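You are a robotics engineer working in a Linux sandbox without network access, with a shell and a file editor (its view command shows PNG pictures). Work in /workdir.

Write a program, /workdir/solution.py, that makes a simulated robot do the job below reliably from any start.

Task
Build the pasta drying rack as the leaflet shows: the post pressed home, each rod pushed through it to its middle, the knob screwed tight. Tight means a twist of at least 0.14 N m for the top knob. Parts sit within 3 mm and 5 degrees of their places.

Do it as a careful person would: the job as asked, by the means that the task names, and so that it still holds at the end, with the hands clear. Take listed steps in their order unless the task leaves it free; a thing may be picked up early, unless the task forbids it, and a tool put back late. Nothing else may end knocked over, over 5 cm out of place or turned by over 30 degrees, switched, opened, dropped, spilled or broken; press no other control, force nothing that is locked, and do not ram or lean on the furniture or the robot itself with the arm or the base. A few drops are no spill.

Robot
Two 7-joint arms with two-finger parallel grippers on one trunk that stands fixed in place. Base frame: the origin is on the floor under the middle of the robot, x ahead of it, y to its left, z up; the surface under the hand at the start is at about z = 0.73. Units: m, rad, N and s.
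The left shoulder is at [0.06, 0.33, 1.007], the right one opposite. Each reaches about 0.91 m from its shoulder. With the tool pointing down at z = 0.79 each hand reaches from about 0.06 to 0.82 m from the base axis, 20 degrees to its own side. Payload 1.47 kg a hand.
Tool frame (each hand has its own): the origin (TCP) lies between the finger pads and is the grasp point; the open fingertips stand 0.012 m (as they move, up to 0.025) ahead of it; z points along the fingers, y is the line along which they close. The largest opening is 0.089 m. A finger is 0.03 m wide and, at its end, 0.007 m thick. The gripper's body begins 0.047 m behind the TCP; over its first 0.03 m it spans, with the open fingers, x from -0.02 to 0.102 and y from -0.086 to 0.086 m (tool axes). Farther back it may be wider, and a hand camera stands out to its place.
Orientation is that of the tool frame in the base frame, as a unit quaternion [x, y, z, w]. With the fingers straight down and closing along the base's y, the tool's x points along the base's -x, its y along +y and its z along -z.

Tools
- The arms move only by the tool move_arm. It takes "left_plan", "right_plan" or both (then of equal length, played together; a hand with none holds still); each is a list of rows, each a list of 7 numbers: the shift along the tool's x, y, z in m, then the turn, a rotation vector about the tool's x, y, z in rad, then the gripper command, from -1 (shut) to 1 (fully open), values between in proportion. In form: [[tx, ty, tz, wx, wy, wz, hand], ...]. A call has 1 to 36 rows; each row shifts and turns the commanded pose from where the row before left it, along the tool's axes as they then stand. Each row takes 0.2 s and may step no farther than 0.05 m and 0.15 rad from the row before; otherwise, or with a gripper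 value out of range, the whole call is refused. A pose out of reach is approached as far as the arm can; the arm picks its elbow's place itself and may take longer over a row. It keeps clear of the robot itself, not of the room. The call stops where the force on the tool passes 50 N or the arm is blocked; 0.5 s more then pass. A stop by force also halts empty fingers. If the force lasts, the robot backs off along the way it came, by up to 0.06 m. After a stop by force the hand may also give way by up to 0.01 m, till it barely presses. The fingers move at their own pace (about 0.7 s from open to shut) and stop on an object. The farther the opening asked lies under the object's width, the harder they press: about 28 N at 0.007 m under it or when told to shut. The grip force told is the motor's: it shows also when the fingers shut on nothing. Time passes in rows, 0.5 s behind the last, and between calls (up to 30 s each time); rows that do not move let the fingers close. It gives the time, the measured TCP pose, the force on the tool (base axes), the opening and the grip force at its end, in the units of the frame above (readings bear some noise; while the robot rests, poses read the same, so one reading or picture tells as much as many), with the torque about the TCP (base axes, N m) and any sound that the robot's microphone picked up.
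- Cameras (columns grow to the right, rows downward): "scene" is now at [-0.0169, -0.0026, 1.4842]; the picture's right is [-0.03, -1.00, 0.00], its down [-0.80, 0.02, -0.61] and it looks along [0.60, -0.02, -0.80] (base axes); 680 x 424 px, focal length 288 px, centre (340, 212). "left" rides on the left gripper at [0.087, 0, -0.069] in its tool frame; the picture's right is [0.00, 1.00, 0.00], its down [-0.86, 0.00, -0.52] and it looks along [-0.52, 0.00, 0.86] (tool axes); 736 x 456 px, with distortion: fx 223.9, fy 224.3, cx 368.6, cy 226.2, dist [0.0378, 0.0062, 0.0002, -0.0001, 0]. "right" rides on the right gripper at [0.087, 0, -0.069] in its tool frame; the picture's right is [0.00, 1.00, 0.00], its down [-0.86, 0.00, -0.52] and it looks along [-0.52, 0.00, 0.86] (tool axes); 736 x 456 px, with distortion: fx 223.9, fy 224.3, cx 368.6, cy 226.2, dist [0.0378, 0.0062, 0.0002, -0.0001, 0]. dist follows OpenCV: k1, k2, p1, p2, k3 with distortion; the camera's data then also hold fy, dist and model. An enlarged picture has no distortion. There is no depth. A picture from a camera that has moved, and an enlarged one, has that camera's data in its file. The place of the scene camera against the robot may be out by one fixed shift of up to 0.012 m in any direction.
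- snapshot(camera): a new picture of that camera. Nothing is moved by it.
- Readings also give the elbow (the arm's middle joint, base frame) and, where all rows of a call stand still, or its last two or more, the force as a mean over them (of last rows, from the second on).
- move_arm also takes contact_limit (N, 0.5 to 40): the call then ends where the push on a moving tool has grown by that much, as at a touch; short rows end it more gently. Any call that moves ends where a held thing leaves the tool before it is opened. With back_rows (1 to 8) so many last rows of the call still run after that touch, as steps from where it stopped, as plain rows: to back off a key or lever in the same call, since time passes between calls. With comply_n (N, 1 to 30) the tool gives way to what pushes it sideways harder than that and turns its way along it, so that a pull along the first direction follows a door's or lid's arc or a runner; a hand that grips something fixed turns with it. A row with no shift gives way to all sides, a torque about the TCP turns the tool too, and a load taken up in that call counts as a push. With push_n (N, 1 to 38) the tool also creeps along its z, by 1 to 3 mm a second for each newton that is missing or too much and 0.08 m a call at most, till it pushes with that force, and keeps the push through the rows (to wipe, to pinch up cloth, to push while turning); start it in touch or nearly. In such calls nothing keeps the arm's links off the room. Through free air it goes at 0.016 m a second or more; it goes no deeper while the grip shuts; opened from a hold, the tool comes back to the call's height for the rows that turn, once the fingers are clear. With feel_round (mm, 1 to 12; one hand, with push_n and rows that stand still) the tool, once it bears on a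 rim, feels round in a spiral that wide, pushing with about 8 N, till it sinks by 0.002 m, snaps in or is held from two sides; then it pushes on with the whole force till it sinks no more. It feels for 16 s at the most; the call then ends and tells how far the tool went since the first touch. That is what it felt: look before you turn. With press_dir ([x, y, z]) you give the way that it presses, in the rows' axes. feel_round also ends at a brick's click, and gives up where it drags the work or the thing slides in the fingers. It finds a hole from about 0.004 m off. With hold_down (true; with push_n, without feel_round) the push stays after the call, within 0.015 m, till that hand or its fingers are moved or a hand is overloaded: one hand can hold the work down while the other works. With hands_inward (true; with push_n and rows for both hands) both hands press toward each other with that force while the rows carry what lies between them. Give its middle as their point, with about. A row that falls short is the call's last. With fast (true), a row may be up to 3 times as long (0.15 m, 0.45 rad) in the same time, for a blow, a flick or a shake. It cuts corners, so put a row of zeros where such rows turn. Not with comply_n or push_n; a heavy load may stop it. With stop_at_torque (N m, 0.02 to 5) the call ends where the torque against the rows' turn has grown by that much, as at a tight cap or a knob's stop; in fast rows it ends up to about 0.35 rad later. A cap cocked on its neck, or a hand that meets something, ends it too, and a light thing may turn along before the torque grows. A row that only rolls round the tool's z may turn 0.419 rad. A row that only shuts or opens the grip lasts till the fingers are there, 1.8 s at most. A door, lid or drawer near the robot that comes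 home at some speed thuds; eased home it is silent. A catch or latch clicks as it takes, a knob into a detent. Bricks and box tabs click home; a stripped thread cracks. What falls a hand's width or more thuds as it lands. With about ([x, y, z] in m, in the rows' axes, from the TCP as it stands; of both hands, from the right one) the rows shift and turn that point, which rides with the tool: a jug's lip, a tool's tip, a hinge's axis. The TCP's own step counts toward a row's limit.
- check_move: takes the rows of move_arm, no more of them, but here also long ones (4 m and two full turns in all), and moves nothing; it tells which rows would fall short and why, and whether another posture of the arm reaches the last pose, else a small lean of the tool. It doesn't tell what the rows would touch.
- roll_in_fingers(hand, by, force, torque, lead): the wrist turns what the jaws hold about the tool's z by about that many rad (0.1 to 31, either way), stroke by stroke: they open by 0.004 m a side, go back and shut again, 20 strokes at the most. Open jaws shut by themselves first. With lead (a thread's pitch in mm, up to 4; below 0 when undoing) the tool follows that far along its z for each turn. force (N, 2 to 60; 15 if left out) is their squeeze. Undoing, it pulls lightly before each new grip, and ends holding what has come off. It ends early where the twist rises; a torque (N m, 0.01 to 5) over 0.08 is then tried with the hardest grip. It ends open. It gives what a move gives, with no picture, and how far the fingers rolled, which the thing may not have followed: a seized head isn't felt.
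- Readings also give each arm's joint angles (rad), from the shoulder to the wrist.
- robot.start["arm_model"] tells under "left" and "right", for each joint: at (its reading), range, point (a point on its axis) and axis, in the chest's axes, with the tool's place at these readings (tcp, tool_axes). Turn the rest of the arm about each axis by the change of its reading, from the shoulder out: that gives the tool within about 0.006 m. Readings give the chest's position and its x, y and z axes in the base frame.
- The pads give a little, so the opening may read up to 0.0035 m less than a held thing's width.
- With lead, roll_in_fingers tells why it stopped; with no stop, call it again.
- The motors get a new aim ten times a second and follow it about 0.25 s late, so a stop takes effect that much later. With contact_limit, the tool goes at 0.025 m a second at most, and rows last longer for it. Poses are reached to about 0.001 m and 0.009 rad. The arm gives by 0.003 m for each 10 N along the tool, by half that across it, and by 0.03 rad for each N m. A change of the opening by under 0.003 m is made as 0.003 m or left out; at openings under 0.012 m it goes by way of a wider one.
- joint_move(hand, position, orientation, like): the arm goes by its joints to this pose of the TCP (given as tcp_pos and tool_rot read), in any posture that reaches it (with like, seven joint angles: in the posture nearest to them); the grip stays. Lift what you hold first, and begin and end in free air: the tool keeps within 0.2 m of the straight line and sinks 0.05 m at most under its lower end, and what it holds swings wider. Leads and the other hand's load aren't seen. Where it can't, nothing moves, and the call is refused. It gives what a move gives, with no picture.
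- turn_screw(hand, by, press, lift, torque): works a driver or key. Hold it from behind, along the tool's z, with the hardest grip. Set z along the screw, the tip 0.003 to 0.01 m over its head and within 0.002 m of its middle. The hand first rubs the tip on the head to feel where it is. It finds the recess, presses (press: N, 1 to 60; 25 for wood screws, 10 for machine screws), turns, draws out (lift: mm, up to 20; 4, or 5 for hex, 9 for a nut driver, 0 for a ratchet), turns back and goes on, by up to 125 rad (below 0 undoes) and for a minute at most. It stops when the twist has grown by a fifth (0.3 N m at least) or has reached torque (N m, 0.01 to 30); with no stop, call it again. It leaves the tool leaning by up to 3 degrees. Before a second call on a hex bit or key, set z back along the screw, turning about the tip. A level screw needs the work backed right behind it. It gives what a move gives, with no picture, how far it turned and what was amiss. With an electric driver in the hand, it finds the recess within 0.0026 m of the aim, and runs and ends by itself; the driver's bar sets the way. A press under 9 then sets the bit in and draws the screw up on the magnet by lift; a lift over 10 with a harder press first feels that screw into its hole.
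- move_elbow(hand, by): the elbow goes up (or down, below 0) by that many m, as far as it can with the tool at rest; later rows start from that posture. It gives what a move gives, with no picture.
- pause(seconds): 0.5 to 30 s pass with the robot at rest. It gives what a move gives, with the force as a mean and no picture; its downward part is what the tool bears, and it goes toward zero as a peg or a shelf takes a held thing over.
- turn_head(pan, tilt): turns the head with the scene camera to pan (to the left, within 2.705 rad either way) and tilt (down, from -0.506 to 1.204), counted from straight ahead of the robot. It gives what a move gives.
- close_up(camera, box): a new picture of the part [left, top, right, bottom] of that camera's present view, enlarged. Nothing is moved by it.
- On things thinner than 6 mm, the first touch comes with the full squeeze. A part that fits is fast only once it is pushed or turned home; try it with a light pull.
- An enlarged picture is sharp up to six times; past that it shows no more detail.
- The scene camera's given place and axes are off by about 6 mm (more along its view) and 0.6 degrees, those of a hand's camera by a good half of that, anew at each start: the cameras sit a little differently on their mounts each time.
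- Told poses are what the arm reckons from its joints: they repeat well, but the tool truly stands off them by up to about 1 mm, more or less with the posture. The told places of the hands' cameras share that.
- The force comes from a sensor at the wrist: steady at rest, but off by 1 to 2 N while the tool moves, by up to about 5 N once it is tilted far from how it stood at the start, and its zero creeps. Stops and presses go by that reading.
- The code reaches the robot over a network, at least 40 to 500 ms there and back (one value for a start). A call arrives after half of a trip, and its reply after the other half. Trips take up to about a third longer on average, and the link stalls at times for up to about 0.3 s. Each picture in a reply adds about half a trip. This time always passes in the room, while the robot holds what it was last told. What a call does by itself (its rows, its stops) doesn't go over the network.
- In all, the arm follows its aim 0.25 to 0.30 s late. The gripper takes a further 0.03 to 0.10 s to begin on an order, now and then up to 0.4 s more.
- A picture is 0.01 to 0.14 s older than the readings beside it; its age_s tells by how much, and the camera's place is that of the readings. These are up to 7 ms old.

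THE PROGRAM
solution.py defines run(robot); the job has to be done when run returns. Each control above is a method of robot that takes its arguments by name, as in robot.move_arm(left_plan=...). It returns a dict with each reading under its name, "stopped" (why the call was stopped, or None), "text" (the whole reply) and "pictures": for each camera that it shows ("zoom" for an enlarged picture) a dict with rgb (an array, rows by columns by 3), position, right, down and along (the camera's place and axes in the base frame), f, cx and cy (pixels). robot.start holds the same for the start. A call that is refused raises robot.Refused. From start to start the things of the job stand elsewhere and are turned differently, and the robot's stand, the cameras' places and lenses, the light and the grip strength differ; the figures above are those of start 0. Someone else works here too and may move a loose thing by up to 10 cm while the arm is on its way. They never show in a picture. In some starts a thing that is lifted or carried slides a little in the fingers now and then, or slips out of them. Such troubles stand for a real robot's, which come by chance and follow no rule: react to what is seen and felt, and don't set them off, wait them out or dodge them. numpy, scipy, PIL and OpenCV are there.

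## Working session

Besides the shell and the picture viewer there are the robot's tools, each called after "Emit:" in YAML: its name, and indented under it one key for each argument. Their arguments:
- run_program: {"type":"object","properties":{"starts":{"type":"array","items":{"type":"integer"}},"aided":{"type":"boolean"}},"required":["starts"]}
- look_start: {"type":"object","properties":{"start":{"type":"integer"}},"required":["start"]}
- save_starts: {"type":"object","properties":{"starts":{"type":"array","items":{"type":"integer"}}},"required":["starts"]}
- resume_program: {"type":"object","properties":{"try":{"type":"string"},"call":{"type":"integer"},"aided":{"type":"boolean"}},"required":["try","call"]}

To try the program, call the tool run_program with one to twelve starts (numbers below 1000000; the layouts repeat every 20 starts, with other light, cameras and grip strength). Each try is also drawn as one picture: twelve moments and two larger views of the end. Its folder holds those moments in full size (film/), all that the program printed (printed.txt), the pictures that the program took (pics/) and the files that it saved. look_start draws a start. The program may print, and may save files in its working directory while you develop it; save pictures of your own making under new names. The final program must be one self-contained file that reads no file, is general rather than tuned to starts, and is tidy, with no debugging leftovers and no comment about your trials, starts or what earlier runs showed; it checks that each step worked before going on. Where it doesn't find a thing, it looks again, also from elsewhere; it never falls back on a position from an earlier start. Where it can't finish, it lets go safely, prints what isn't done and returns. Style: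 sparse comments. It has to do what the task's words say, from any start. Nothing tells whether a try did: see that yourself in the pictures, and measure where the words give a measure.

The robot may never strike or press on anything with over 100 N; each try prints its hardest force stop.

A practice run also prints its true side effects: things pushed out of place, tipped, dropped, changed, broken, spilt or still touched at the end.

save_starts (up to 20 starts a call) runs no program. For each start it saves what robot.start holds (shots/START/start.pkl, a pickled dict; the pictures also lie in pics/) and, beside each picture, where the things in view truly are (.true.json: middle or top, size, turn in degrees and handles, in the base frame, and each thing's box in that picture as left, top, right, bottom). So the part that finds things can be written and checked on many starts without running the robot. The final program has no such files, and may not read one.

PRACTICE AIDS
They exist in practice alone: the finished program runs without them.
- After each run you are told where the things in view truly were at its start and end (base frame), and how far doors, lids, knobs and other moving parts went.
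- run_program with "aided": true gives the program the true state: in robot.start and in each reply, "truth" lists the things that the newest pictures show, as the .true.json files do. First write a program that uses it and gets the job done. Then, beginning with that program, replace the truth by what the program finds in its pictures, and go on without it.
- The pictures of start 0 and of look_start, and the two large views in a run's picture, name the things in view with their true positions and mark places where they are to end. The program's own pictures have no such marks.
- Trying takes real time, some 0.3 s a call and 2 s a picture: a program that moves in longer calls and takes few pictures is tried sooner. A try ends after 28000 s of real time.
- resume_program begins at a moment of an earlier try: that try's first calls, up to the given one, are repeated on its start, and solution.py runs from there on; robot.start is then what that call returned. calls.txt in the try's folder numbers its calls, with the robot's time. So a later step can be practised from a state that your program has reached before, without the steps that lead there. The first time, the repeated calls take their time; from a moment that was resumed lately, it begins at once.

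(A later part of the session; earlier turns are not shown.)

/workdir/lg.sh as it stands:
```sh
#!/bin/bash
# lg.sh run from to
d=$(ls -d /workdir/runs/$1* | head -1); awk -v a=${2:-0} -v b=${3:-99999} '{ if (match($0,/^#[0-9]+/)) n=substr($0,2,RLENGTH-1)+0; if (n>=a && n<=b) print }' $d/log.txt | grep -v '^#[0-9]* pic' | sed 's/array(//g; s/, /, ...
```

View /workdir/runs/027_start102/film.png

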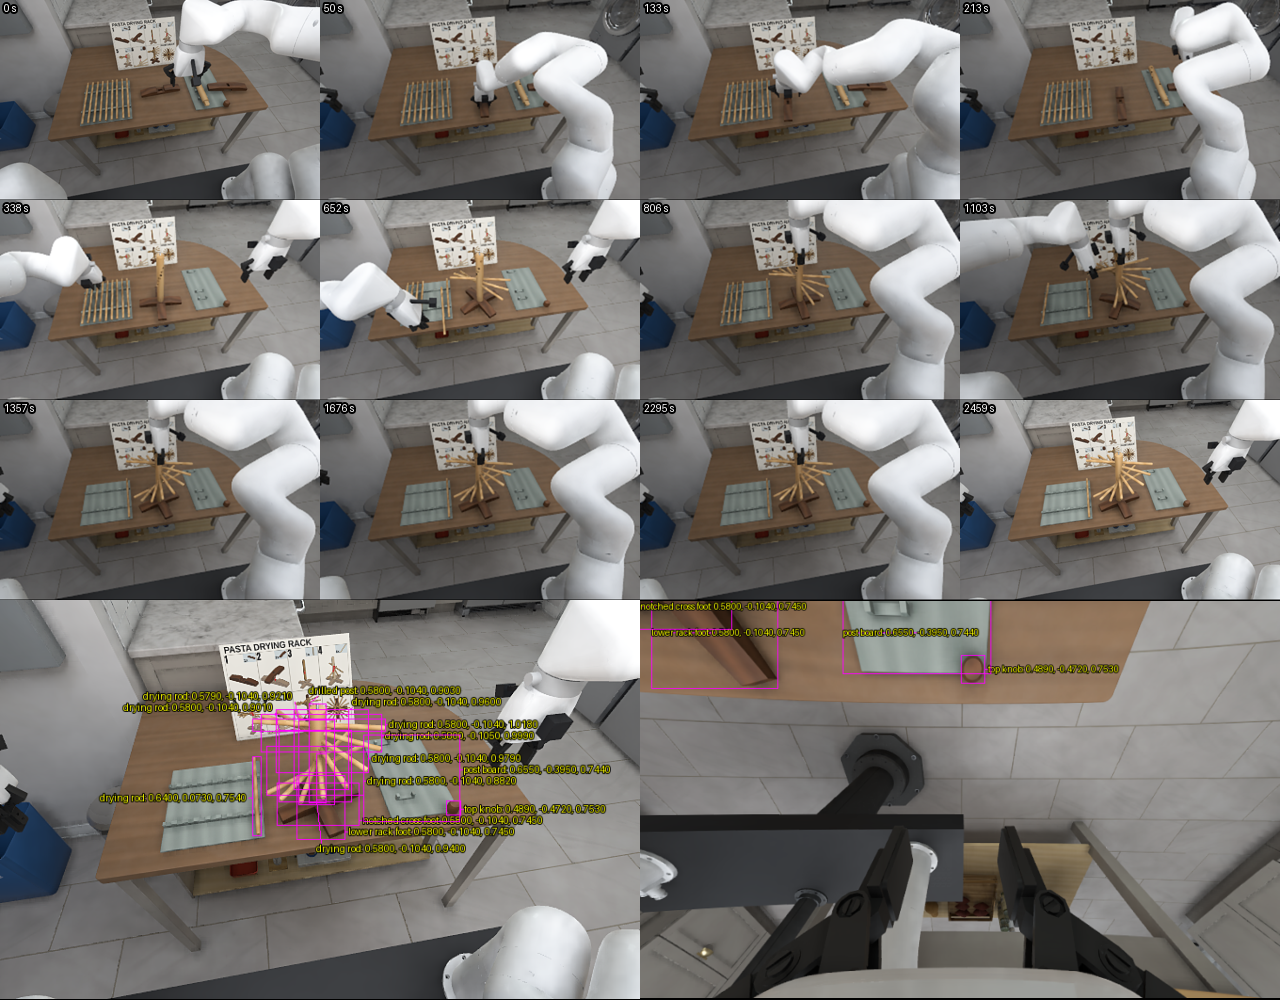

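```bash
cd /workdir; grep -n "== step" runs/027_start102/log.txt | cut -c1-80; n=$(grep "== step 4 " runs/027_start102/log.txt | sed 's/.*after call \([0-9]*\).*/\1/'); ./lg.sh 027_start102 $n $((n+40)) 200 | grep -v "check ok\|route\|^ d0" | cut -c1-190 | head -60; ./lg.sh 027_start102 66 76 200 | grep -v "check ok"; for d in runs/027_*; do echo -n "${d: -3} "; awk '/== step 4 /{f=1} /== step 13 /{f=0} f && /take True/{gsub(/\[/," ");printf "%d ", $4}' $d/log.txt; grep -o "calib \[[^]]*\]" $d/log.txt | head -1; done
```

```text
1:== step 0 lay the lower foot after call 0 cpu 1 wall 1
182:== step 1 fit the cross foot after call 142 cpu 24 wall 219
232:== step 2 stand the post in the feet after call 174 cpu 28 wall 272
284:== step 3 press the post home after call 207 cpu 32 wall 334
297:== step 4 rod 1 after call 213 cpu 32 wall 343
401:== step 5 rod 2 after call 281 cpu 40 wall 489
470:== step 6 rod 3 after call 329 cpu 43 wall 644
539:== step 7 rod 4 after call 377 cpu 47 wall 801
755:== step 8 rod 5 after call 507 cpu 60 wall 1060
1035:== step 9 rod 6 after call 667 cpu 76 wall 1477
1104:== step 10 rod 7 after call 715 cpu 80 wall 1658
1172:== step 11 rod 8 after call 762 cpu 84 wall 1895
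1239:== step 12 rod 9 after call 808 cpu 88 wall 2133
 find rack [ 573. -107.07 732.46 0.51 0.28 175.77]
== step 4 rod 1 after call 213 cpu 32 wall 343
 recognise rod far [ 0.3509 -0.1995 0.7526] axis [-0. 1. -0.] share 0.48
 recognise rod far [ 0.4043 -0.1983 0.7547] axis [ 0. 1. -0.01] share 0.50
 recognise rod far [0.3511 0.0844 0.7502] axis [-0. 1. -0.] share 0.51
 recognise rod far [0.6367 0.0754 0.7566] axis [ 1. 0. -0.01] share 0.95
#220 t=325.9 L n=16 p=[0.3438,-0.1156,0.9464] F=[0.0,-0.7,-0.3] T=[0.1,0.0,-0.01] op=0.0189/0.1 q=[2.6,-0.4,-1.6,2.2,-0.3,0.7,-0.4] ey=0.34 
 examine rod None
#223 t=329.3 L n=3 p=[0.3897,-0.1051,0.9433] F=[0.0,-0.6,-0.4] T=[0.07,-0.01,0.0] op=0.0189/0.0 q=[2.6,-0.4,-1.7,2.2,-0.4,0.6,-0.4] ey=0.35 
 examine rod None
#226 t=333.2 L n=9 p=[0.349,0.1575,0.9482] F=[-0.1,-0.6,-0.2] T=[0.09,-0.01,0.0] op=0.0189/0.0 q=[1.5,-1.0,-1.0,2.6,-0.6,1.1,-0.6] ey=0.56 
 recognise rod hand [0.6405 0.1944 0.7534] axis [1. 0. 0.] share 0.94
#230 t=338.3 L n=13 p=[0.5594,0.1966,0.9493] F=[-0.2,-0.6,0.0] T=[0.1,-0.02,0.02] op=0.0182/0.1 q=[1.5,-0.1,-1.2,2.2,-0.3,0.6,0.5] ey=0.33 
#231 t=339.4 L n=2 p=[0.56,0.1949,0.9473] F=[-0.2,-0.3,-0.3] T=[0.05,-0.04,0.0] op=0.0189/0.1 q=[1.5,-0.1,-1.2,2.2,-0.2,0.6,0.5] ey=0.33 
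 recognise rod hand [0.6402 0.1933 0.7547] axis [1. 0. 0.01] share 0.96
 examine rod ([640.18,193.28,754.71, 68.95, 69.04, 69.52]),[0.6402,0.1933,0.7547]))
#235 t=343.2 L n=5 p=[0.6569,0.1926,0.8394] F=[0.1,-0.1,0.2] T=[0.04,-0.01,0.0] op=0.0182/0.1 q=[0.6,0.9,-0.7,1.2,0.6,1.4,-0.1] ey=0.20 
#237 t=346.9 L n=4 contact_limit=6 p=[0.6443,0.1927,0.7761] F=[-0.1,-0.4,-0.2] T=[0.08,-0.02,-0.02] op=0.0182/0.1 q=[0.7,1.0,-0.7,1.4,0.6,1.3,-0.1] ey=0.19 
#238 t=348.4 L n=1 p=[0.6443,0.1928,0.7761] F=[-0.14,-0.31,-0.17] T=[0.07,-0.01,-0.02] op=0.0157/0.1 q=[0.7,1.0,-0.7,1.4,0.6,1.3,-0.1] ey=0.19 
#239 t=349.5 L n=2 contact_limit=6 p=[0.643,0.1923,0.7704] F=[0.4,-0.5,-0.1] T=[0.09,0.06,-0.01] op=0.0157/0.0 q=[0.7,1.0,-0.7,1.4,0.6,1.2,-0.1] ey=0.19 
#240 t=350.6 L n=1 p=[0.643,0.193,0.7701] F=[0.29,1.21,-0.05] T=[0.1,0.01,0.0] op=0.0115/27.8 q=[0.7,1.0,-0.7,1.4,0.6,1.2,-0.1] ey=0.19 
 take True [643.46 193.13 770.93 179.15 0.09 -17.46]
 held [ 0.29 -0.1 15.63 -77.7 77.63 -63.61]
#241 t=351.8 L n=2 p=[0.6429,0.1926,0.79] F=[0.0,-0.5,-0.2] T=[0.09,-0.01,-0.02] op=0.0115/28.0 q=[0.7,0.9,-0.7,1.4,0.6,1.3,-0.1] ey=0.19 
#243 t=357.7 L n=25 p=[0.5538,0.123,0.9294] F=[-0.1,-0.3,-0.4] T=[0.05,-0.02,-0.01] op=0.0115/27.7 q=[1.4,0.5,-1.2,1.9,0.7,1.1,1.5] ey=0.19 
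#244 t=358.9 pause L n=0 seconds=0.5 p=[0.554,0.1229,0.9294] F=[-0.05,-0.34,-0.57] T=[0.06,-0.01,-0.01] op=0.0115/28.0 q=[1.4,0.5,-1.2,1.9,0.7,1.1,1.5] ey=0.19 
#244 t=358.9 pause R n=0 seconds=0.5 p=[0.3901,-0.4497,1.0501] F=[0.15,-0.33,0.27] T=[0.04,0.02,-0.01] op=0.089/0.2 q=[0.8,-0.7,-0.8,2.2,-0.5,1.5,0.2] ey=-0.48 
#246 t=362.6 R n=14 p=[0.575,-0.1068,1.1227] F=[-0.1,-0.2,0.5] T=[0.0,-0.04,0.0] op=0.0646/0.1 q=[0.8,0.4,-0.6,1.1,0.2,1.7,1.7] ey=-0.24 
#247 t=363.6 R n=1 p=[0.5746,-0.1048,1.1203] F=[0.1,0.2,0.5] T=[-0.05,0.02,-0.02] op=0.0646/0.1 q=[0.9,0.4,-0.6,1.1,0.2,1.7,1.7] ey=-0.23 
#248 t=367.1 R n=4 contact_limit=6 p=[0.5748,-0.1047,1.0499] F=[0.0,0.0,0.4] T=[-0.02,0.0,-0.01] op=0.0646/0.0 q=[0.9,0.3,-0.6,1.4,0.2,1.4,1.8] ey=-0.24 
#249 t=368.4 R n=3 contact_limit=8 p=[0.5749,-0.1049,1.05] F=[0.09,-0.12,0.34] T=[0.0,0.0,-0.01] op=0.0646/0.0 q=[0.9,0.3,-0.6,1.4,0.2,1.4,1.8] ey=-0.24 
#250 t=369.8 R n=3 contact_limit=8 p=[0.5751,-0.1059,1.0503] F=[0.34,0.09,0.34] T=[-0.04,0.03,-0.01] op=0.0646/0.1 q=[0.9,0.4,-0.6,1.4,0.2,1.4,1.8] ey=-0.24 
 trim [-0.19 -0.15 0.15 -0.23 -0.26 0.26]
#251 t=371.1 R n=1 p=[0.5746,-0.1058,1.0502] F=[-0.46,-0.08,0.32] T=[-0.02,0.0,0.0] op=0.0355/27.9 q=[0.9,0.3,-0.6,1.4,0.2,1.4,1.8] ey=-0.24 
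#252 t=372.5 R n=3 p=[0.5748,-0.1054,1.05] F=[-2.8,-0.1,3.5] T=[-0.02,0.04,0.06] op=0.0355/28.2 q=[0.9,0.4,-0.6,1.4,0.2,1.4,1.8] ey=-0.24 
 find rack [ 572.55 -105.92 731.96 0.42 0.23 175.47]
#68 t=104.0 R n=9 p=[0.5797,-0.1025,0.8487] F=[0.1,-0.2,0.4] T=[0.01,0.02,-0.02] op=0.089/0.0 q=[2.6,-0.9,-1.9,1.8,-0.8,1.1,2.1] ey=-0.42 
#71 t=108.2 R n=15 p=[0.3888,-0.4509,1.05] F=[0.0,-0.6,0.2] T=[0.08,0.0,-0.01] op=0.089/0.0 q=[1.3,-1.2,-0.9,2.1,-0.9,1.9,0.6] ey=-0.60 
#72 t=109.7 joint_move R n=0 p=[0.3896,-0.4499,1.05] F=[-0.1,-0.3,0.1] T=[0.05,-0.02,-0.02] op=0.089/0.2 q=[0.8,-0.7,-0.8,2.2,-0.5,1.5,0.2] ey=-0.48 
 TROUBLE in calibrate the lower foot moved while it was looked at
 d005 bad_calibrate [[0.43],[0.71],[0.0],[0.0],[0.0],[0.0],[0.0],[0.0],[0.0],[0.0],[0.0]]
#74 t=111.8 pause L n=0 seconds=0.5 p=[0.3899,0.45,1.05] F=[-0.01,-0.03,-0.2] T=[0.02,0.0,0.0] op=0.089/0.1 q=[0.9,-0.8,-0.8,2.2,-0.6,1.6,0.2] ey=0.50 
#74 t=111.8 pause R n=0 seconds=0.5 p=[0.3896,-0.45,1.0503] F=[-0.14,-0.49,0.24] T=[0.06,-0.02,-0.01] op=0.089/0.0 q=[0.8,-0.7,-0.8,2.2,-0.5,1.5,0.2] ey=-0.48 
#75 t=113.0 pause L n=0 seconds=0.5 p=[0.3899,0.45,1.05] F=[-0.02,-0.03,-0.19] T=[0.02,-0.01,0.0] op=0.089/0.1 q=[0.9,-0.8,-0.8,2.2,-0.6,1.6,0.2] ey=0.50 
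#75 t=113.0 pause R n=0 seconds=0.5 p=[0.3896,-0.45,1.0503] F=[-0.13,-0.51,0.24] T=[0.08,-0.03,-0.02] op=0.089/0.2 q=[0.8,-0.7,-0.8,2.2,-0.5,1.5,0.2] ey=-0.48 
100 123 153 186 214 243 273 303 333 363 calib [535.53 -59.75 730.13   0.02   0.02  -5.23]
101 223 253 285 314 343 373 403 433 462 calib [475.06  21.72 729.57  -0.     0.03  -4.73]
102 193 163 134 103 103 222 252 282 312 calib [ 572.11 -107.99  730.14    0.     -0.05  175.75]
103 124 154 186 213 244 273 303 333 363 calib [486.59 -58.15 729.85   0.04  -0.01 175.08]
104 calib [ 550.73 -158.18  730.11    0.03   -0.06   -4.5 ]
105 73 103 135 163 193 223 253 283 313 calib [ 544.36 -119.91  730.2    -0.02   -0.05  175.21]
106 223 253 285 313 343 373 403 432 462 calib [526.45  19.54 729.56   0.     0.01  -5.05]
107 123 153 185 213 243 273 303 333 362 calib [476.37 -74.98 729.81   0.15  -0.04 175.37]
108 124 154 186 215 244 274 304 334 364 calib [552.93 -35.84 729.58   0.04  -0.01 175.13]
109 74 104 137 164 194 224 254 284 314 calib [ 432.09 -109.59  729.8     0.02    0.02   -4.89]
110 124 154 186 215 244 274 304 334 364 calib [549.09 -63.78 729.25  -0.05  -0.01 175.07]
111 123 153 185 213 243 273 303 333 363 calib [505.21 -50.71 729.31   0.01  -0.02 174.9 ]
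```

```bash
cd /workdir && wc -l dev/p*.py && cat dev/build.sh && cat dev/p1_base.py dev/p1_geo.py
```

```text
   95 dev/p1_base.py
   14 dev/p1_geo.py
  177 dev/p2_search.py
  159 dev/p2_shapes.py
  208 dev/p2_vision.py
  158 dev/p3_arm.py
   43 dev/p4_eyes.py
  333 dev/p5_bench.py
  526 dev/p6_job.py
 1713 total
#!/bin/bash
cd /workdir/dev
P="p1_base.py p1_geo.py p2_vision.py p2_shapes.py p2_search.py p3_arm.py p4_eyes.py p5_bench.py p6_job.py"
if [ "$1" = final ]; then cat $P > ../solution.py
else cat $P dbg0.py draw.py dbg1.py $2 > ../solution.py; fi
python3 -c "import ast;ast.parse(open('/workdir/solution.py').read())" && (python3 -m pyflakes ../solution.py 2>/dev/null | head)
"""Builds the pasta drying rack: feet, post, nine rods, knob."""
from contextlib import suppress
from itertools import product

import cv2
import numpy as np
from numpy.linalg import inv, norm
from scipy.spatial.distance import cdist
from scipy.spatial.transform import Rotation

PI = np.pi
EX, EY, EZ = np.eye(3)
MM = 0.001
DEG = PI / 180
FULL_OPENING = 0.089


class Trouble(Exception):
    """A step didn't work out."""


class OutOfReach(Trouble):
    """No way was found to any of the poses asked for."""


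def unit(v):
    v = np.asarray(v, float)
    return v / np.maximum(norm(v, axis=-1, keepdims=True), 1e-12)


def rot(w):
    return Rotation.from_rotvec(np.asarray(w, float)).as_matrix()


def rotvec(R):
    return Rotation.from_matrix(R).as_rotvec()


def pose(p=(0, 0, 0), R=None):
    T = np.eye(4)
    T[:3, 3] = p
    if R is not None:
        T[:3, :3] = R
    return T


def spin(w):
    return pose(R=rot(w))


def carry(T, X):
    return np.asarray(X, float) @ T[:3, :3].T + T[:3, 3]


def wrap(a, period=2 * PI):
    return (a + period / 2) % period - period / 2


def heading(v):
    return np.arctan2(v[1], v[0])


def toward(a):
    return np.stack([np.cos(a), np.sin(a), 0 * np.asarray(a)], -1)


def down(azimuth, lean=0.0):
    """Fingers down with the camera toward azimuth; lean tips the wrist to the camera's side."""
    return rot(EZ * azimuth) @ rot(EY * lean) @ np.diag([1.0, -1.0, -1.0])


def between(a, b):
    """The least rotation vector that takes direction a to b."""
    axis = np.cross(a, b)
    return unit(axis) * np.arctan2(norm(axis), np.dot(a, b))


def levelled(T):
    return pose(T[:3, 3], rot(between(T[:3, 2], EZ)) @ T[:3, :3])


def backed(T, distance):
    """The tool pose T, drawn back along the fingers."""
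    return T @ pose(-EZ * distance)


def raised(T, height):
    return pose(EZ * height) @ T


def camera_pose(pic):
    axes = np.column_stack([pic["right"], pic["down"], pic["along"]])
    return pose(pic["position"], Rotation.from_matrix(axes).as_matrix())


# The kit's dimensions; FOOT, NOTCH, MORTISE and TENON are half-widths, then the height.
FOOT = (0.12, 0.023, 0.03)
FOOT_END, FOOT_FLAT, NOTCH, BEVEL = 0.018, 0.06, 0.0237, 0.002
MORTISE = (0.0126, 0.0076)
TENON, TENON_BEVEL = (0.012, 0.007, 0.0268), 0.0025
POST_RADIUS, POST_HEIGHT, STUD_HEIGHT = 0.018, 0.3, 0.013
HOLE_RADIUS = 0.0063
HOLES = [(0.1225 + 0.01954 * k, (100 + 20 * k) * DEG) for k in range(9)]
PLAIN_HOLES = HOLES[:7] + HOLES[8:]
ROD_RADIUS, ROD_HALF = 0.006, 0.15
KNOB_RADIUS, KNOB_HEIGHT = 0.017, 0.03
KNOB_PITCH = 1.0  # mm a turn
```

```bash
cd /workdir && cat dev/p5_bench.py
```

```text
NAMES = {LOWER: "lower foot", CROSS: "cross foot", POST: "post", ROD: "rod", KNOB: "knob"}
GOOD_MATCH = 0.6
ELBOW_OUT = [0.86, -0.78, -0.84, 2.18, -0.56, 1.55, 0.2]
TURNED_OVER = [0.86 - PI, 0.78, PI - 0.84, 2.18, -0.56, 1.55, 0.2]  # the same, with the shoulder the other way round
CROSSING, OVER_RACK = 0.115, 0.42  # heights above the table


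class Mover:
    """Moving the arms round the growing rack."""

    def __init__(self, robot):
        self.robot = robot
        self.arms = self.left, self.right = Arm(robot, "left"), Arm(robot, "right")
        self.left.heard = self.right.heard
        self.table = 0.73
        self.rack = self.post = self.knob = None
        self.built, self.rods = [], {}

    @property
    def parts(self):
        return [*self.built, *self.rods.values()]

    def other(self, arm):
        return self.right if arm is self.left else self.left

    def from_rack(self, p):
        return (np.asarray(p) - self.rack.T[:3, 3]) * [1, 1, 0]

    def clearance(self, arm, poses):
        """How far the arm stays off the rack at each pose."""
        if not self.post:
            return np.ones(len(poses))
        rack = np.vstack([beads(body.shape, body.T) for body in (*self.parts, self.knob) if body])
        return np.array([np.min(cdist(balls[:, :3], rack[:, :3]) - balls[:, 3:] - rack[:, 3]) for balls in map(arm.balls, poses)])

    def suits(self, arm, *poses):
        return max(map(arm.overreach, poses)) < 0.01 and self.clearance(arm, poses).min() > 0.01

    def lifted(self, arm, T, height, radius=0.0):
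        """T, at least this high over the table and this far from the post, and drawn in to the arm's reach."""
        away = self.from_rack(T[:3, 3]) if radius else EX
        moved = pose(unit(away) * max(radius - norm(away), 0) + EZ * max(self.table + height - T[2, 3], 0)) @ T
        excess = max(arm.overreach(moved) - max(arm.overreach(T), -0.01), 0)
        return pose(-1.3 * excess * toward(arm.outward(moved[:3, 3]))) @ moved

    def route(self, arm, start, goal, height, radius=0.0):
        low = min(height, 0.08)
        out, back = ([self.lifted(arm, T, *place) for place in ((low, 0), (low, radius), (height, radius))] for T in (start, goal))
        across = [self.lifted(arm, T, height, radius) for T in arm.path(out[-1], back[-1], 0.2, 0.7)]
        return [*out, *across, *back[::-1], goal]

    def routes(self, arm, goal, height):
        """Ways to goal that keep off the rack: straight or round it, then over it."""
        for top in (height, OVER_RACK) if self.post else (height,):
            for radius in (0, 0.25, 0.32):
                way = self.route(arm, arm.aim, goal, top, radius)
                poses = np.array([arm.aim, *arm.trace(way, 0.015, 0.1)])
                gone = np.r_[0, np.cumsum(norm(np.diff(poses[:, :3, 3], axis=0), axis=1))]
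                room = self.clearance(arm, poses)
                near_ends = np.minimum(room[0] + 0.2 * gone, room[-1] + 0.2 * (gone[-1] - gone))
                if np.all(room >= np.minimum(near_ends - 0.005, 0.02)):
                    yield way
                    break

    def travel(self, arm, *choices, height=CROSSING, **options):
        """Goes to the first choice in reach, in another posture if need be, and gives its number.
        A choice is a pose, or a list of it and the poses that have to be in reach from it."""
        for posture in (None, ELBOW_OUT, TURNED_OVER) if choices else ():
            if posture:
                self.park(arm, posture=posture)
            for number, choice in enumerate(choices):
                goal, *onward = np.reshape(choice, (-1, 4, 4))
                for way in self.routes(arm, goal, height):
                    if arm.reaches(*way, *onward):
                        arm.go(*way, **options)
                        return number
        raise OutOfReach(f"the {arm.side} hand found no way")

    def carrying_height(self, goal):
        return max(goal[2, 3] - self.table, CROSSING)

    def bring(self, arm, choices):
        return self.travel(arm, *choices, height=self.carrying_height(choices[0][0]), step=0.025, turn=0.1, rest=1)

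    def parking(self, arm):
        return pose(arm.shoulder * [1, 1, 0] + [0.33, 0.12 * arm.sign, self.table + 0.32], down(0))

    def park(self, *arms, posture=ELBOW_OUT):
        for arm in arms:
            home = self.parking(arm)
            if arm.miss(home)[0] > 0.01:
                ways = list(self.routes(arm, home, 0.3)) or [self.route(arm, arm.aim, home, OVER_RACK)]
                arm.move(*next((way for way in ways if arm.reaches(*way)), ways[0]))
                arm.aim = arm.tcp.copy()
            if arm.miss(home)[0] > 0.2:
                raise Trouble(f"the {arm.side} hand could not draw back")
            if arm.miss(home)[0] > 0.01 or norm(arm.joints - posture) > 0.3:
                arm.take_posture(home, posture)

    def let_go(self, arm, opening=FULL_OPENING):
        arm.grip(opening)
        arm.load = None
        arm.move(backed(arm.aim, 0.06))

    def lower(self, arm, floor):
        """Goes down till something is touched. Gives how far above floor that was."""
        arm.move(raised(arm.aim, floor - 0.012 - arm.aim[2, 3]), step=0.004, contact_limit=4)
        return arm.tcp[2, 3] - floor

    def put_down(self, arm, *goals):
        """Sets the held part on the table with the tool at one of the goals, warily, as it may have slipped."""
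        floor, is_rod = goals[0][2, 3], arm.load.shape is ROD
        with suppress(Trouble):
            self.travel(arm, *(raised(goal, 0.04) for goal in goals), contact_limit=10,
                        height=max(self.carrying_height(arm.aim), 0.32 * is_rod))
        if self.lower(arm, floor) > 0.07 and is_rod:
            self.tip_over(arm, floor)
        self.let_go(arm, arm.opening + 0.008)

    def tip_over(self, arm, floor):
        """Lays down a rod that hangs from the fingers, by drawing the hand aside while its end rests on the table."""
        along = toward(heading(arm.aim[:3, 0]))
        arm.move(raised(arm.aim, 0.04), pose(0.04 * EZ - 0.12 * along) @ arm.aim)
        for _ in range(4):
            if self.lower(arm, floor) < 0.05:
                break
            arm.press(arm.trace([pose(0.07 * along) @ arm.aim], 0.0025, 0.1), 3)

    def free(self, arm):
        """Lays back what the hand carries, or lets go of what it holds in the rack."""
        arm.rest()
        if arm.load and arm.opening > 0.005:
            arm.move(raised(arm.aim, 0.05), step=0.01, contact_limit=10)
            self.put_down(arm, arm.source)
        elif arm.miss(self.parking(arm))[0] > 0.01:
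            self.let_go(arm, min(arm.opening + 0.02, FULL_OPENING))
        arm.load = None

    def recover(self):
        for arm in self.arms:
            self.free(arm)
            self.park(arm)


class Bench(Mover):
    """Finding, taking and measuring parts."""

    def __init__(self, robot):
        super().__init__(robot)
        self.eyes = Eyes(robot, {arm.side: arm for arm in self.arms}, self.rods)
        self.last_rod = None

    def table_view(self):
        area = [(x, y, self.table) for x in (0.25, 0.85) for y in (-0.7, 0.7)]
        return self.eyes.view("scene", np.array(area))

    def bare_spots(self, radius, own=None):
        """Places on the table and how much bare wood lies round each, the part own aside."""
        view = self.table_view()
        wood, dark, pale = (overhead(view, name, self.table) for name in ("wood", "dark", "pale"))
        bare, cells = wood - dark - pale > 0.4, at_height(self.table)
        if own:
            local = np.abs(carry(inv(own.T), cells) - own.shape.box.mean(0))
            bare |= np.all(local < np.ptp(own.shape.box, axis=0) / 2 + 0.04, axis=2) & (wood > 0.3)
        room = cv2.distanceTransform(cv2.medianBlur(bare.astype(np.uint8), 5), cv2.DIST_L2, 5) * CELL
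        return cells.reshape(-1, 3), np.minimum(room.ravel(), radius)

    def spot(self, camera, shape):
        """Rough poses of the loose parts of a shape that a camera shows within reach, the likeliest first.
        Of the rods, any that lie across the others come first, then those near the rack."""
        view = self.table_view() if camera == "scene" else self.eyes.view(camera)
        found = [T for T in guesses(view, shape, self.table, known=self.parts)
                 if min(norm((middle(shape, T) - arm.shoulder)[:2]) for arm in self.arms) < 0.78]
        if shape is ROD:
            in_line_with_rest = lambda T: np.median([norm(np.cross(T[:3, 2], U[:3, 2])) for U in found]) < 0.06
            found = sorted(found, key=lambda T: (in_line_with_rest(T), norm(self.from_rack(T[:3, 3]))))
        rated = [recognise(self.eyes.view(camera, corners(shape, T), 0.04), shape, T, 15 * MM) for T in found[:4]]
        if shape is not ROD:
            rated.sort(key=lambda item: -item[1])
        return [T for T, share in rated if share > 0.3]

    def sightings(self, arm, shape):
        """Rough poses of loose parts of a shape: by the head first, then by the hand from several places."""
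        if shape is ROD and self.last_rod is not None:
            yield self.last_rod
        self.park(arm)
        yield from self.spot("scene", shape)
        for x, y in ((0.4, 0.38), (0.52, 0.5), (0.28, 0.25)):
            with suppress(OutOfReach):
                self.travel(arm, pose((x, y * arm.sign, self.table + 0.34), down(0, -0.45)), height=0.34, rest=1)
            yield from self.spot(arm.side, shape)

    def viewpoints(self, arm, shape, T, azimuth):
        centre, distance = middle(shape, T), 0.19 + np.ptp(shape.box, axis=0).max() / 3
        best = 0.1 if shape is KNOB else -0.3
        angles = sorted(product(np.arange(-3, 5) * PI / 4, (-0.3, 0.1, 0.5, -0.7)), key=lambda a: abs(a[0]) + 3 * abs(a[1] - best))
        poses = (self.eyes.stand(arm, centre, azimuth + turn, lean, distance) for turn, lean in angles)
        return [view for view in poses if self.suits(arm, view)][:8]

    def examine(self, arm, shape, T, grasps):
        """Looks at a sighting from above. Gives the part's pose and the view, or None."""
        long = np.argmax(np.ptp(shape.box, axis=0))
        for _ in range(3):
            centre, axis = middle(shape, T), T[:3, long] * (shape is not KNOB)
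            self.travel(arm, *self.viewpoints(arm, shape, T, heading(grasps(T)[0][:3, 0])), rest=1)
            near = guesses(self.eyes.view(arm.side, corners(shape, T), 0.12), shape, self.table, centre, self.parts)
            for T in sorted(near, key=lambda T: norm(middle(shape, T) - centre) + 0.2 * norm(np.cross(axis, T[:3, long])))[:3]:
                view = self.eyes.view(arm.side, corners(shape, T), 0.025)
                T, share = recognise(view, shape, T, 10 * MM)
                if share > GOOD_MATCH:
                    break
            else:
                return None
            if norm(middle(shape, T) - centre) < 0.045:
                return T, view
        return None

    def close_in(self, arm, T, grasps, onward):
        """Goes to just before the first grasp from which the part at T can be taken on. Gives that grasp."""
        grasps = [G for G in grasps if self.suits(arm, G, backed(G, 0.07))][:8]
        choices = [[backed(G, 0.07), G] + (then and self.route(arm, G, then[0], self.carrying_height(then[0])) + then[1:])
                   for G in grasps for then in onward(inv(G) @ T)]
        return choices[self.travel(arm, *choices, height=0.07, rest=1)][1]

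    def take(self, arm, shape, T, goal):
        """Goes forward to goal and grips the part at T. Gives whether it is between the fingers."""
        opening, width = arm.width, np.ptp(shape.box, axis=0)[np.argmax(np.abs(goal[:3, 1] @ T[:3, :3]))]
        stopped = arm.move(backed(goal, 0.05), backed(goal, 0.006 * (shape is ROD)), step=0.02, contact_limit=6)
        if shape is ROD and arm.miss(goal)[0] < 0.009:
            arm.grip(width + 0.0035)  # the fingers are thicker above their tips and must pass the next rod
            stopped = arm.move(goal, step=0.003, contact_limit=6)
        if (stopped and arm.miss(goal)[0] > 3 * MM) or abs(arm.grip(0) - width + 0.0015) > 0.004:
            self.let_go(arm, opening)
            return False
        arm.source, arm.load = goal, Body(shape, Frame(inv(arm.tcp) @ T))
        return True

    def pick(self, arm, shape, grasps, opening, onward=lambda held: [[]]):
        """Finds a loose part and takes it by one of grasps(its pose) that lets the tool go on to
        one of onward(its pose in the hand). Gives that pose."""
        missed = []
        untried = lambda G: all(norm(G[:3, 3] - M[:3, 3]) > 0.015 or abs(G[:3, 1] @ M[:3, 1]) < 0.92 for M in missed)
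        for T in self.sightings(arm, shape):
            arm.width = opening
            with suppress(OutOfReach):
                for _ in range(5):
                    seen = self.examine(arm, shape, T, grasps)
                    if not seen:
                        break
                    T, first_view = seen
                    grasp = self.close_in(arm, T, filter(untried, grasps(T)), onward)
                    body, view = Body(shape, Frame(T, 0.003, 0.02)), self.eyes.view(arm.side, corners(shape, T))
                    if self.rack:
                        fit([(first_view, [body]), (view, [body])], 3 * MM)
                    else:  # views from two sides disagree till the cameras are calibrated
                        body.frames[0].restart(0.012, 0.02)
                        fit([(view, [body])], 20 * MM)
                    if match(view, body) < GOOD_MATCH:
                        continue
                    goal = body.T @ inv(T) @ grasp
                    if self.take(arm, shape, body.T, goal):
                        return arm.load.T
                    missed.append(goal)
        raise Trouble(f"no {NAMES[shape]} could be picked up")

    def in_hand(self, arm, shape, held):
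        """Measures how a part sits in or before the fingers."""
        view = self.eyes.view(arm.side, corners(shape, arm.tcp @ held), 0.02)
        for doubt in (1, 2) if arm.opening > 0.005 else ():
            body = Body(shape, view.frames[0], Frame(held, 0.005 * doubt, 0.05 * doubt))
            fit([(view, [body])], 8 * MM * doubt)
            if match(view, body) > GOOD_MATCH + 0.15 * (2 - doubt):
                return body.frames[1].T
        raise Trouble(f"the {NAMES[shape]} has slipped")

    def measure(self, views, extra=(), reach=4 * MM):
        """Fits the rack, and the extra bodies with it. Gives how well the feet match in the best view."""
        self.rack.T = levelled(raised(self.rack.T, self.table - self.rack.T[2, 3]))
        self.rack.restart([0.003, 0.003, 0.001], [0.002, 0.002, 0.03])
        self.eyes.mount["scene"].restart(0.001, 0.001)
        fit([(view, self.built + list(extra)) for view in views], reach)
        self.eyes.mount["scene"].restart()
        self.rack.restart()
        return max(match(view, foot, [*self.built, *extra]) for view in views for foot in self.built[:2])

    def sight(self, arm, shape, held, views):
        """Measures the rack and a held part together. Gives the part's pose in the hand."""
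        for doubt in (1, 3):
            part = Body(shape, Frame(arm.tcp, 0.003 * doubt, 0.03 * doubt), Frame(held))
            feet = self.measure(views, [part], 4 * MM * doubt)
            slide = slide_to_ends(views, part.T, 0.03, self.built) if shape is ROD else 0
            if abs(slide) > 4 * MM:
                part.frames[1].T = held @ pose(EZ * slide)
                feet = self.measure(views, [part])
            if min(feet, max(match(view, part, self.built) for view in views)) > GOOD_MATCH:
                return inv(arm.tcp) @ part.T
        raise Trouble(f"the {NAMES[shape]} has slipped" if feet > GOOD_MATCH else "the rack is not where it was")

    def rack_points(self):
        top = 0.36 if self.post else 0.04
        return carry(self.rack.T, [(x, y, z) for x in (-0.12, 0.12) for y in (-0.12, 0.12) for z in (0, top)])

    def rack_guesses(self, before):
        yield before
        for T in guesses(self.table_view(), LOWER, self.table, before[:3, 3]):
            turn = wrap(heading(T[:3, 0]) - heading(before[:3, 0]), PI / min(len(self.built), 2))
            yield pose([*T[:2, 3], self.table], rot(EZ * turn) @ before[:3, :3])

    def find_rack(self):
        """Looks for the rack afresh, in case it has been shifted."""
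        before = self.rack.T.copy()
        for start in self.rack_guesses(before):
            self.rack.T = start
            view = self.eyes.view("scene", self.rack_points(), 0.03)
            self.rack.restart([0.01, 0.01, 0], [0, 0, 0.08])
            fit([(view, self.built)], 12 * MM)
            if self.measure([view]) > GOOD_MATCH:
                return
        self.rack.T = before
        raise Trouble("the rack can't be made out")

    def from_side(self, target, points):
        """A view by the left hand from beside the target."""
        arm, goals = self.left, []
        arm.width = 0.01
        for azimuth in (1.7, 2.1, 1.3):
            R = down(azimuth - PI / 2) @ rot(-EX * 0.45)
            goals.append(pose(target + 0.19 * toward(azimuth) + 0.14 * EZ - R @ self.eyes.mount[arm.side].T[:3, 3], R))
        if min(arm.miss(goal)[0] for goal in goals) > 0.01:
            self.travel(arm, *goals, height=goals[0][2, 3] - self.table, rest=2)
        return self.eyes.view(arm.side, points)
```

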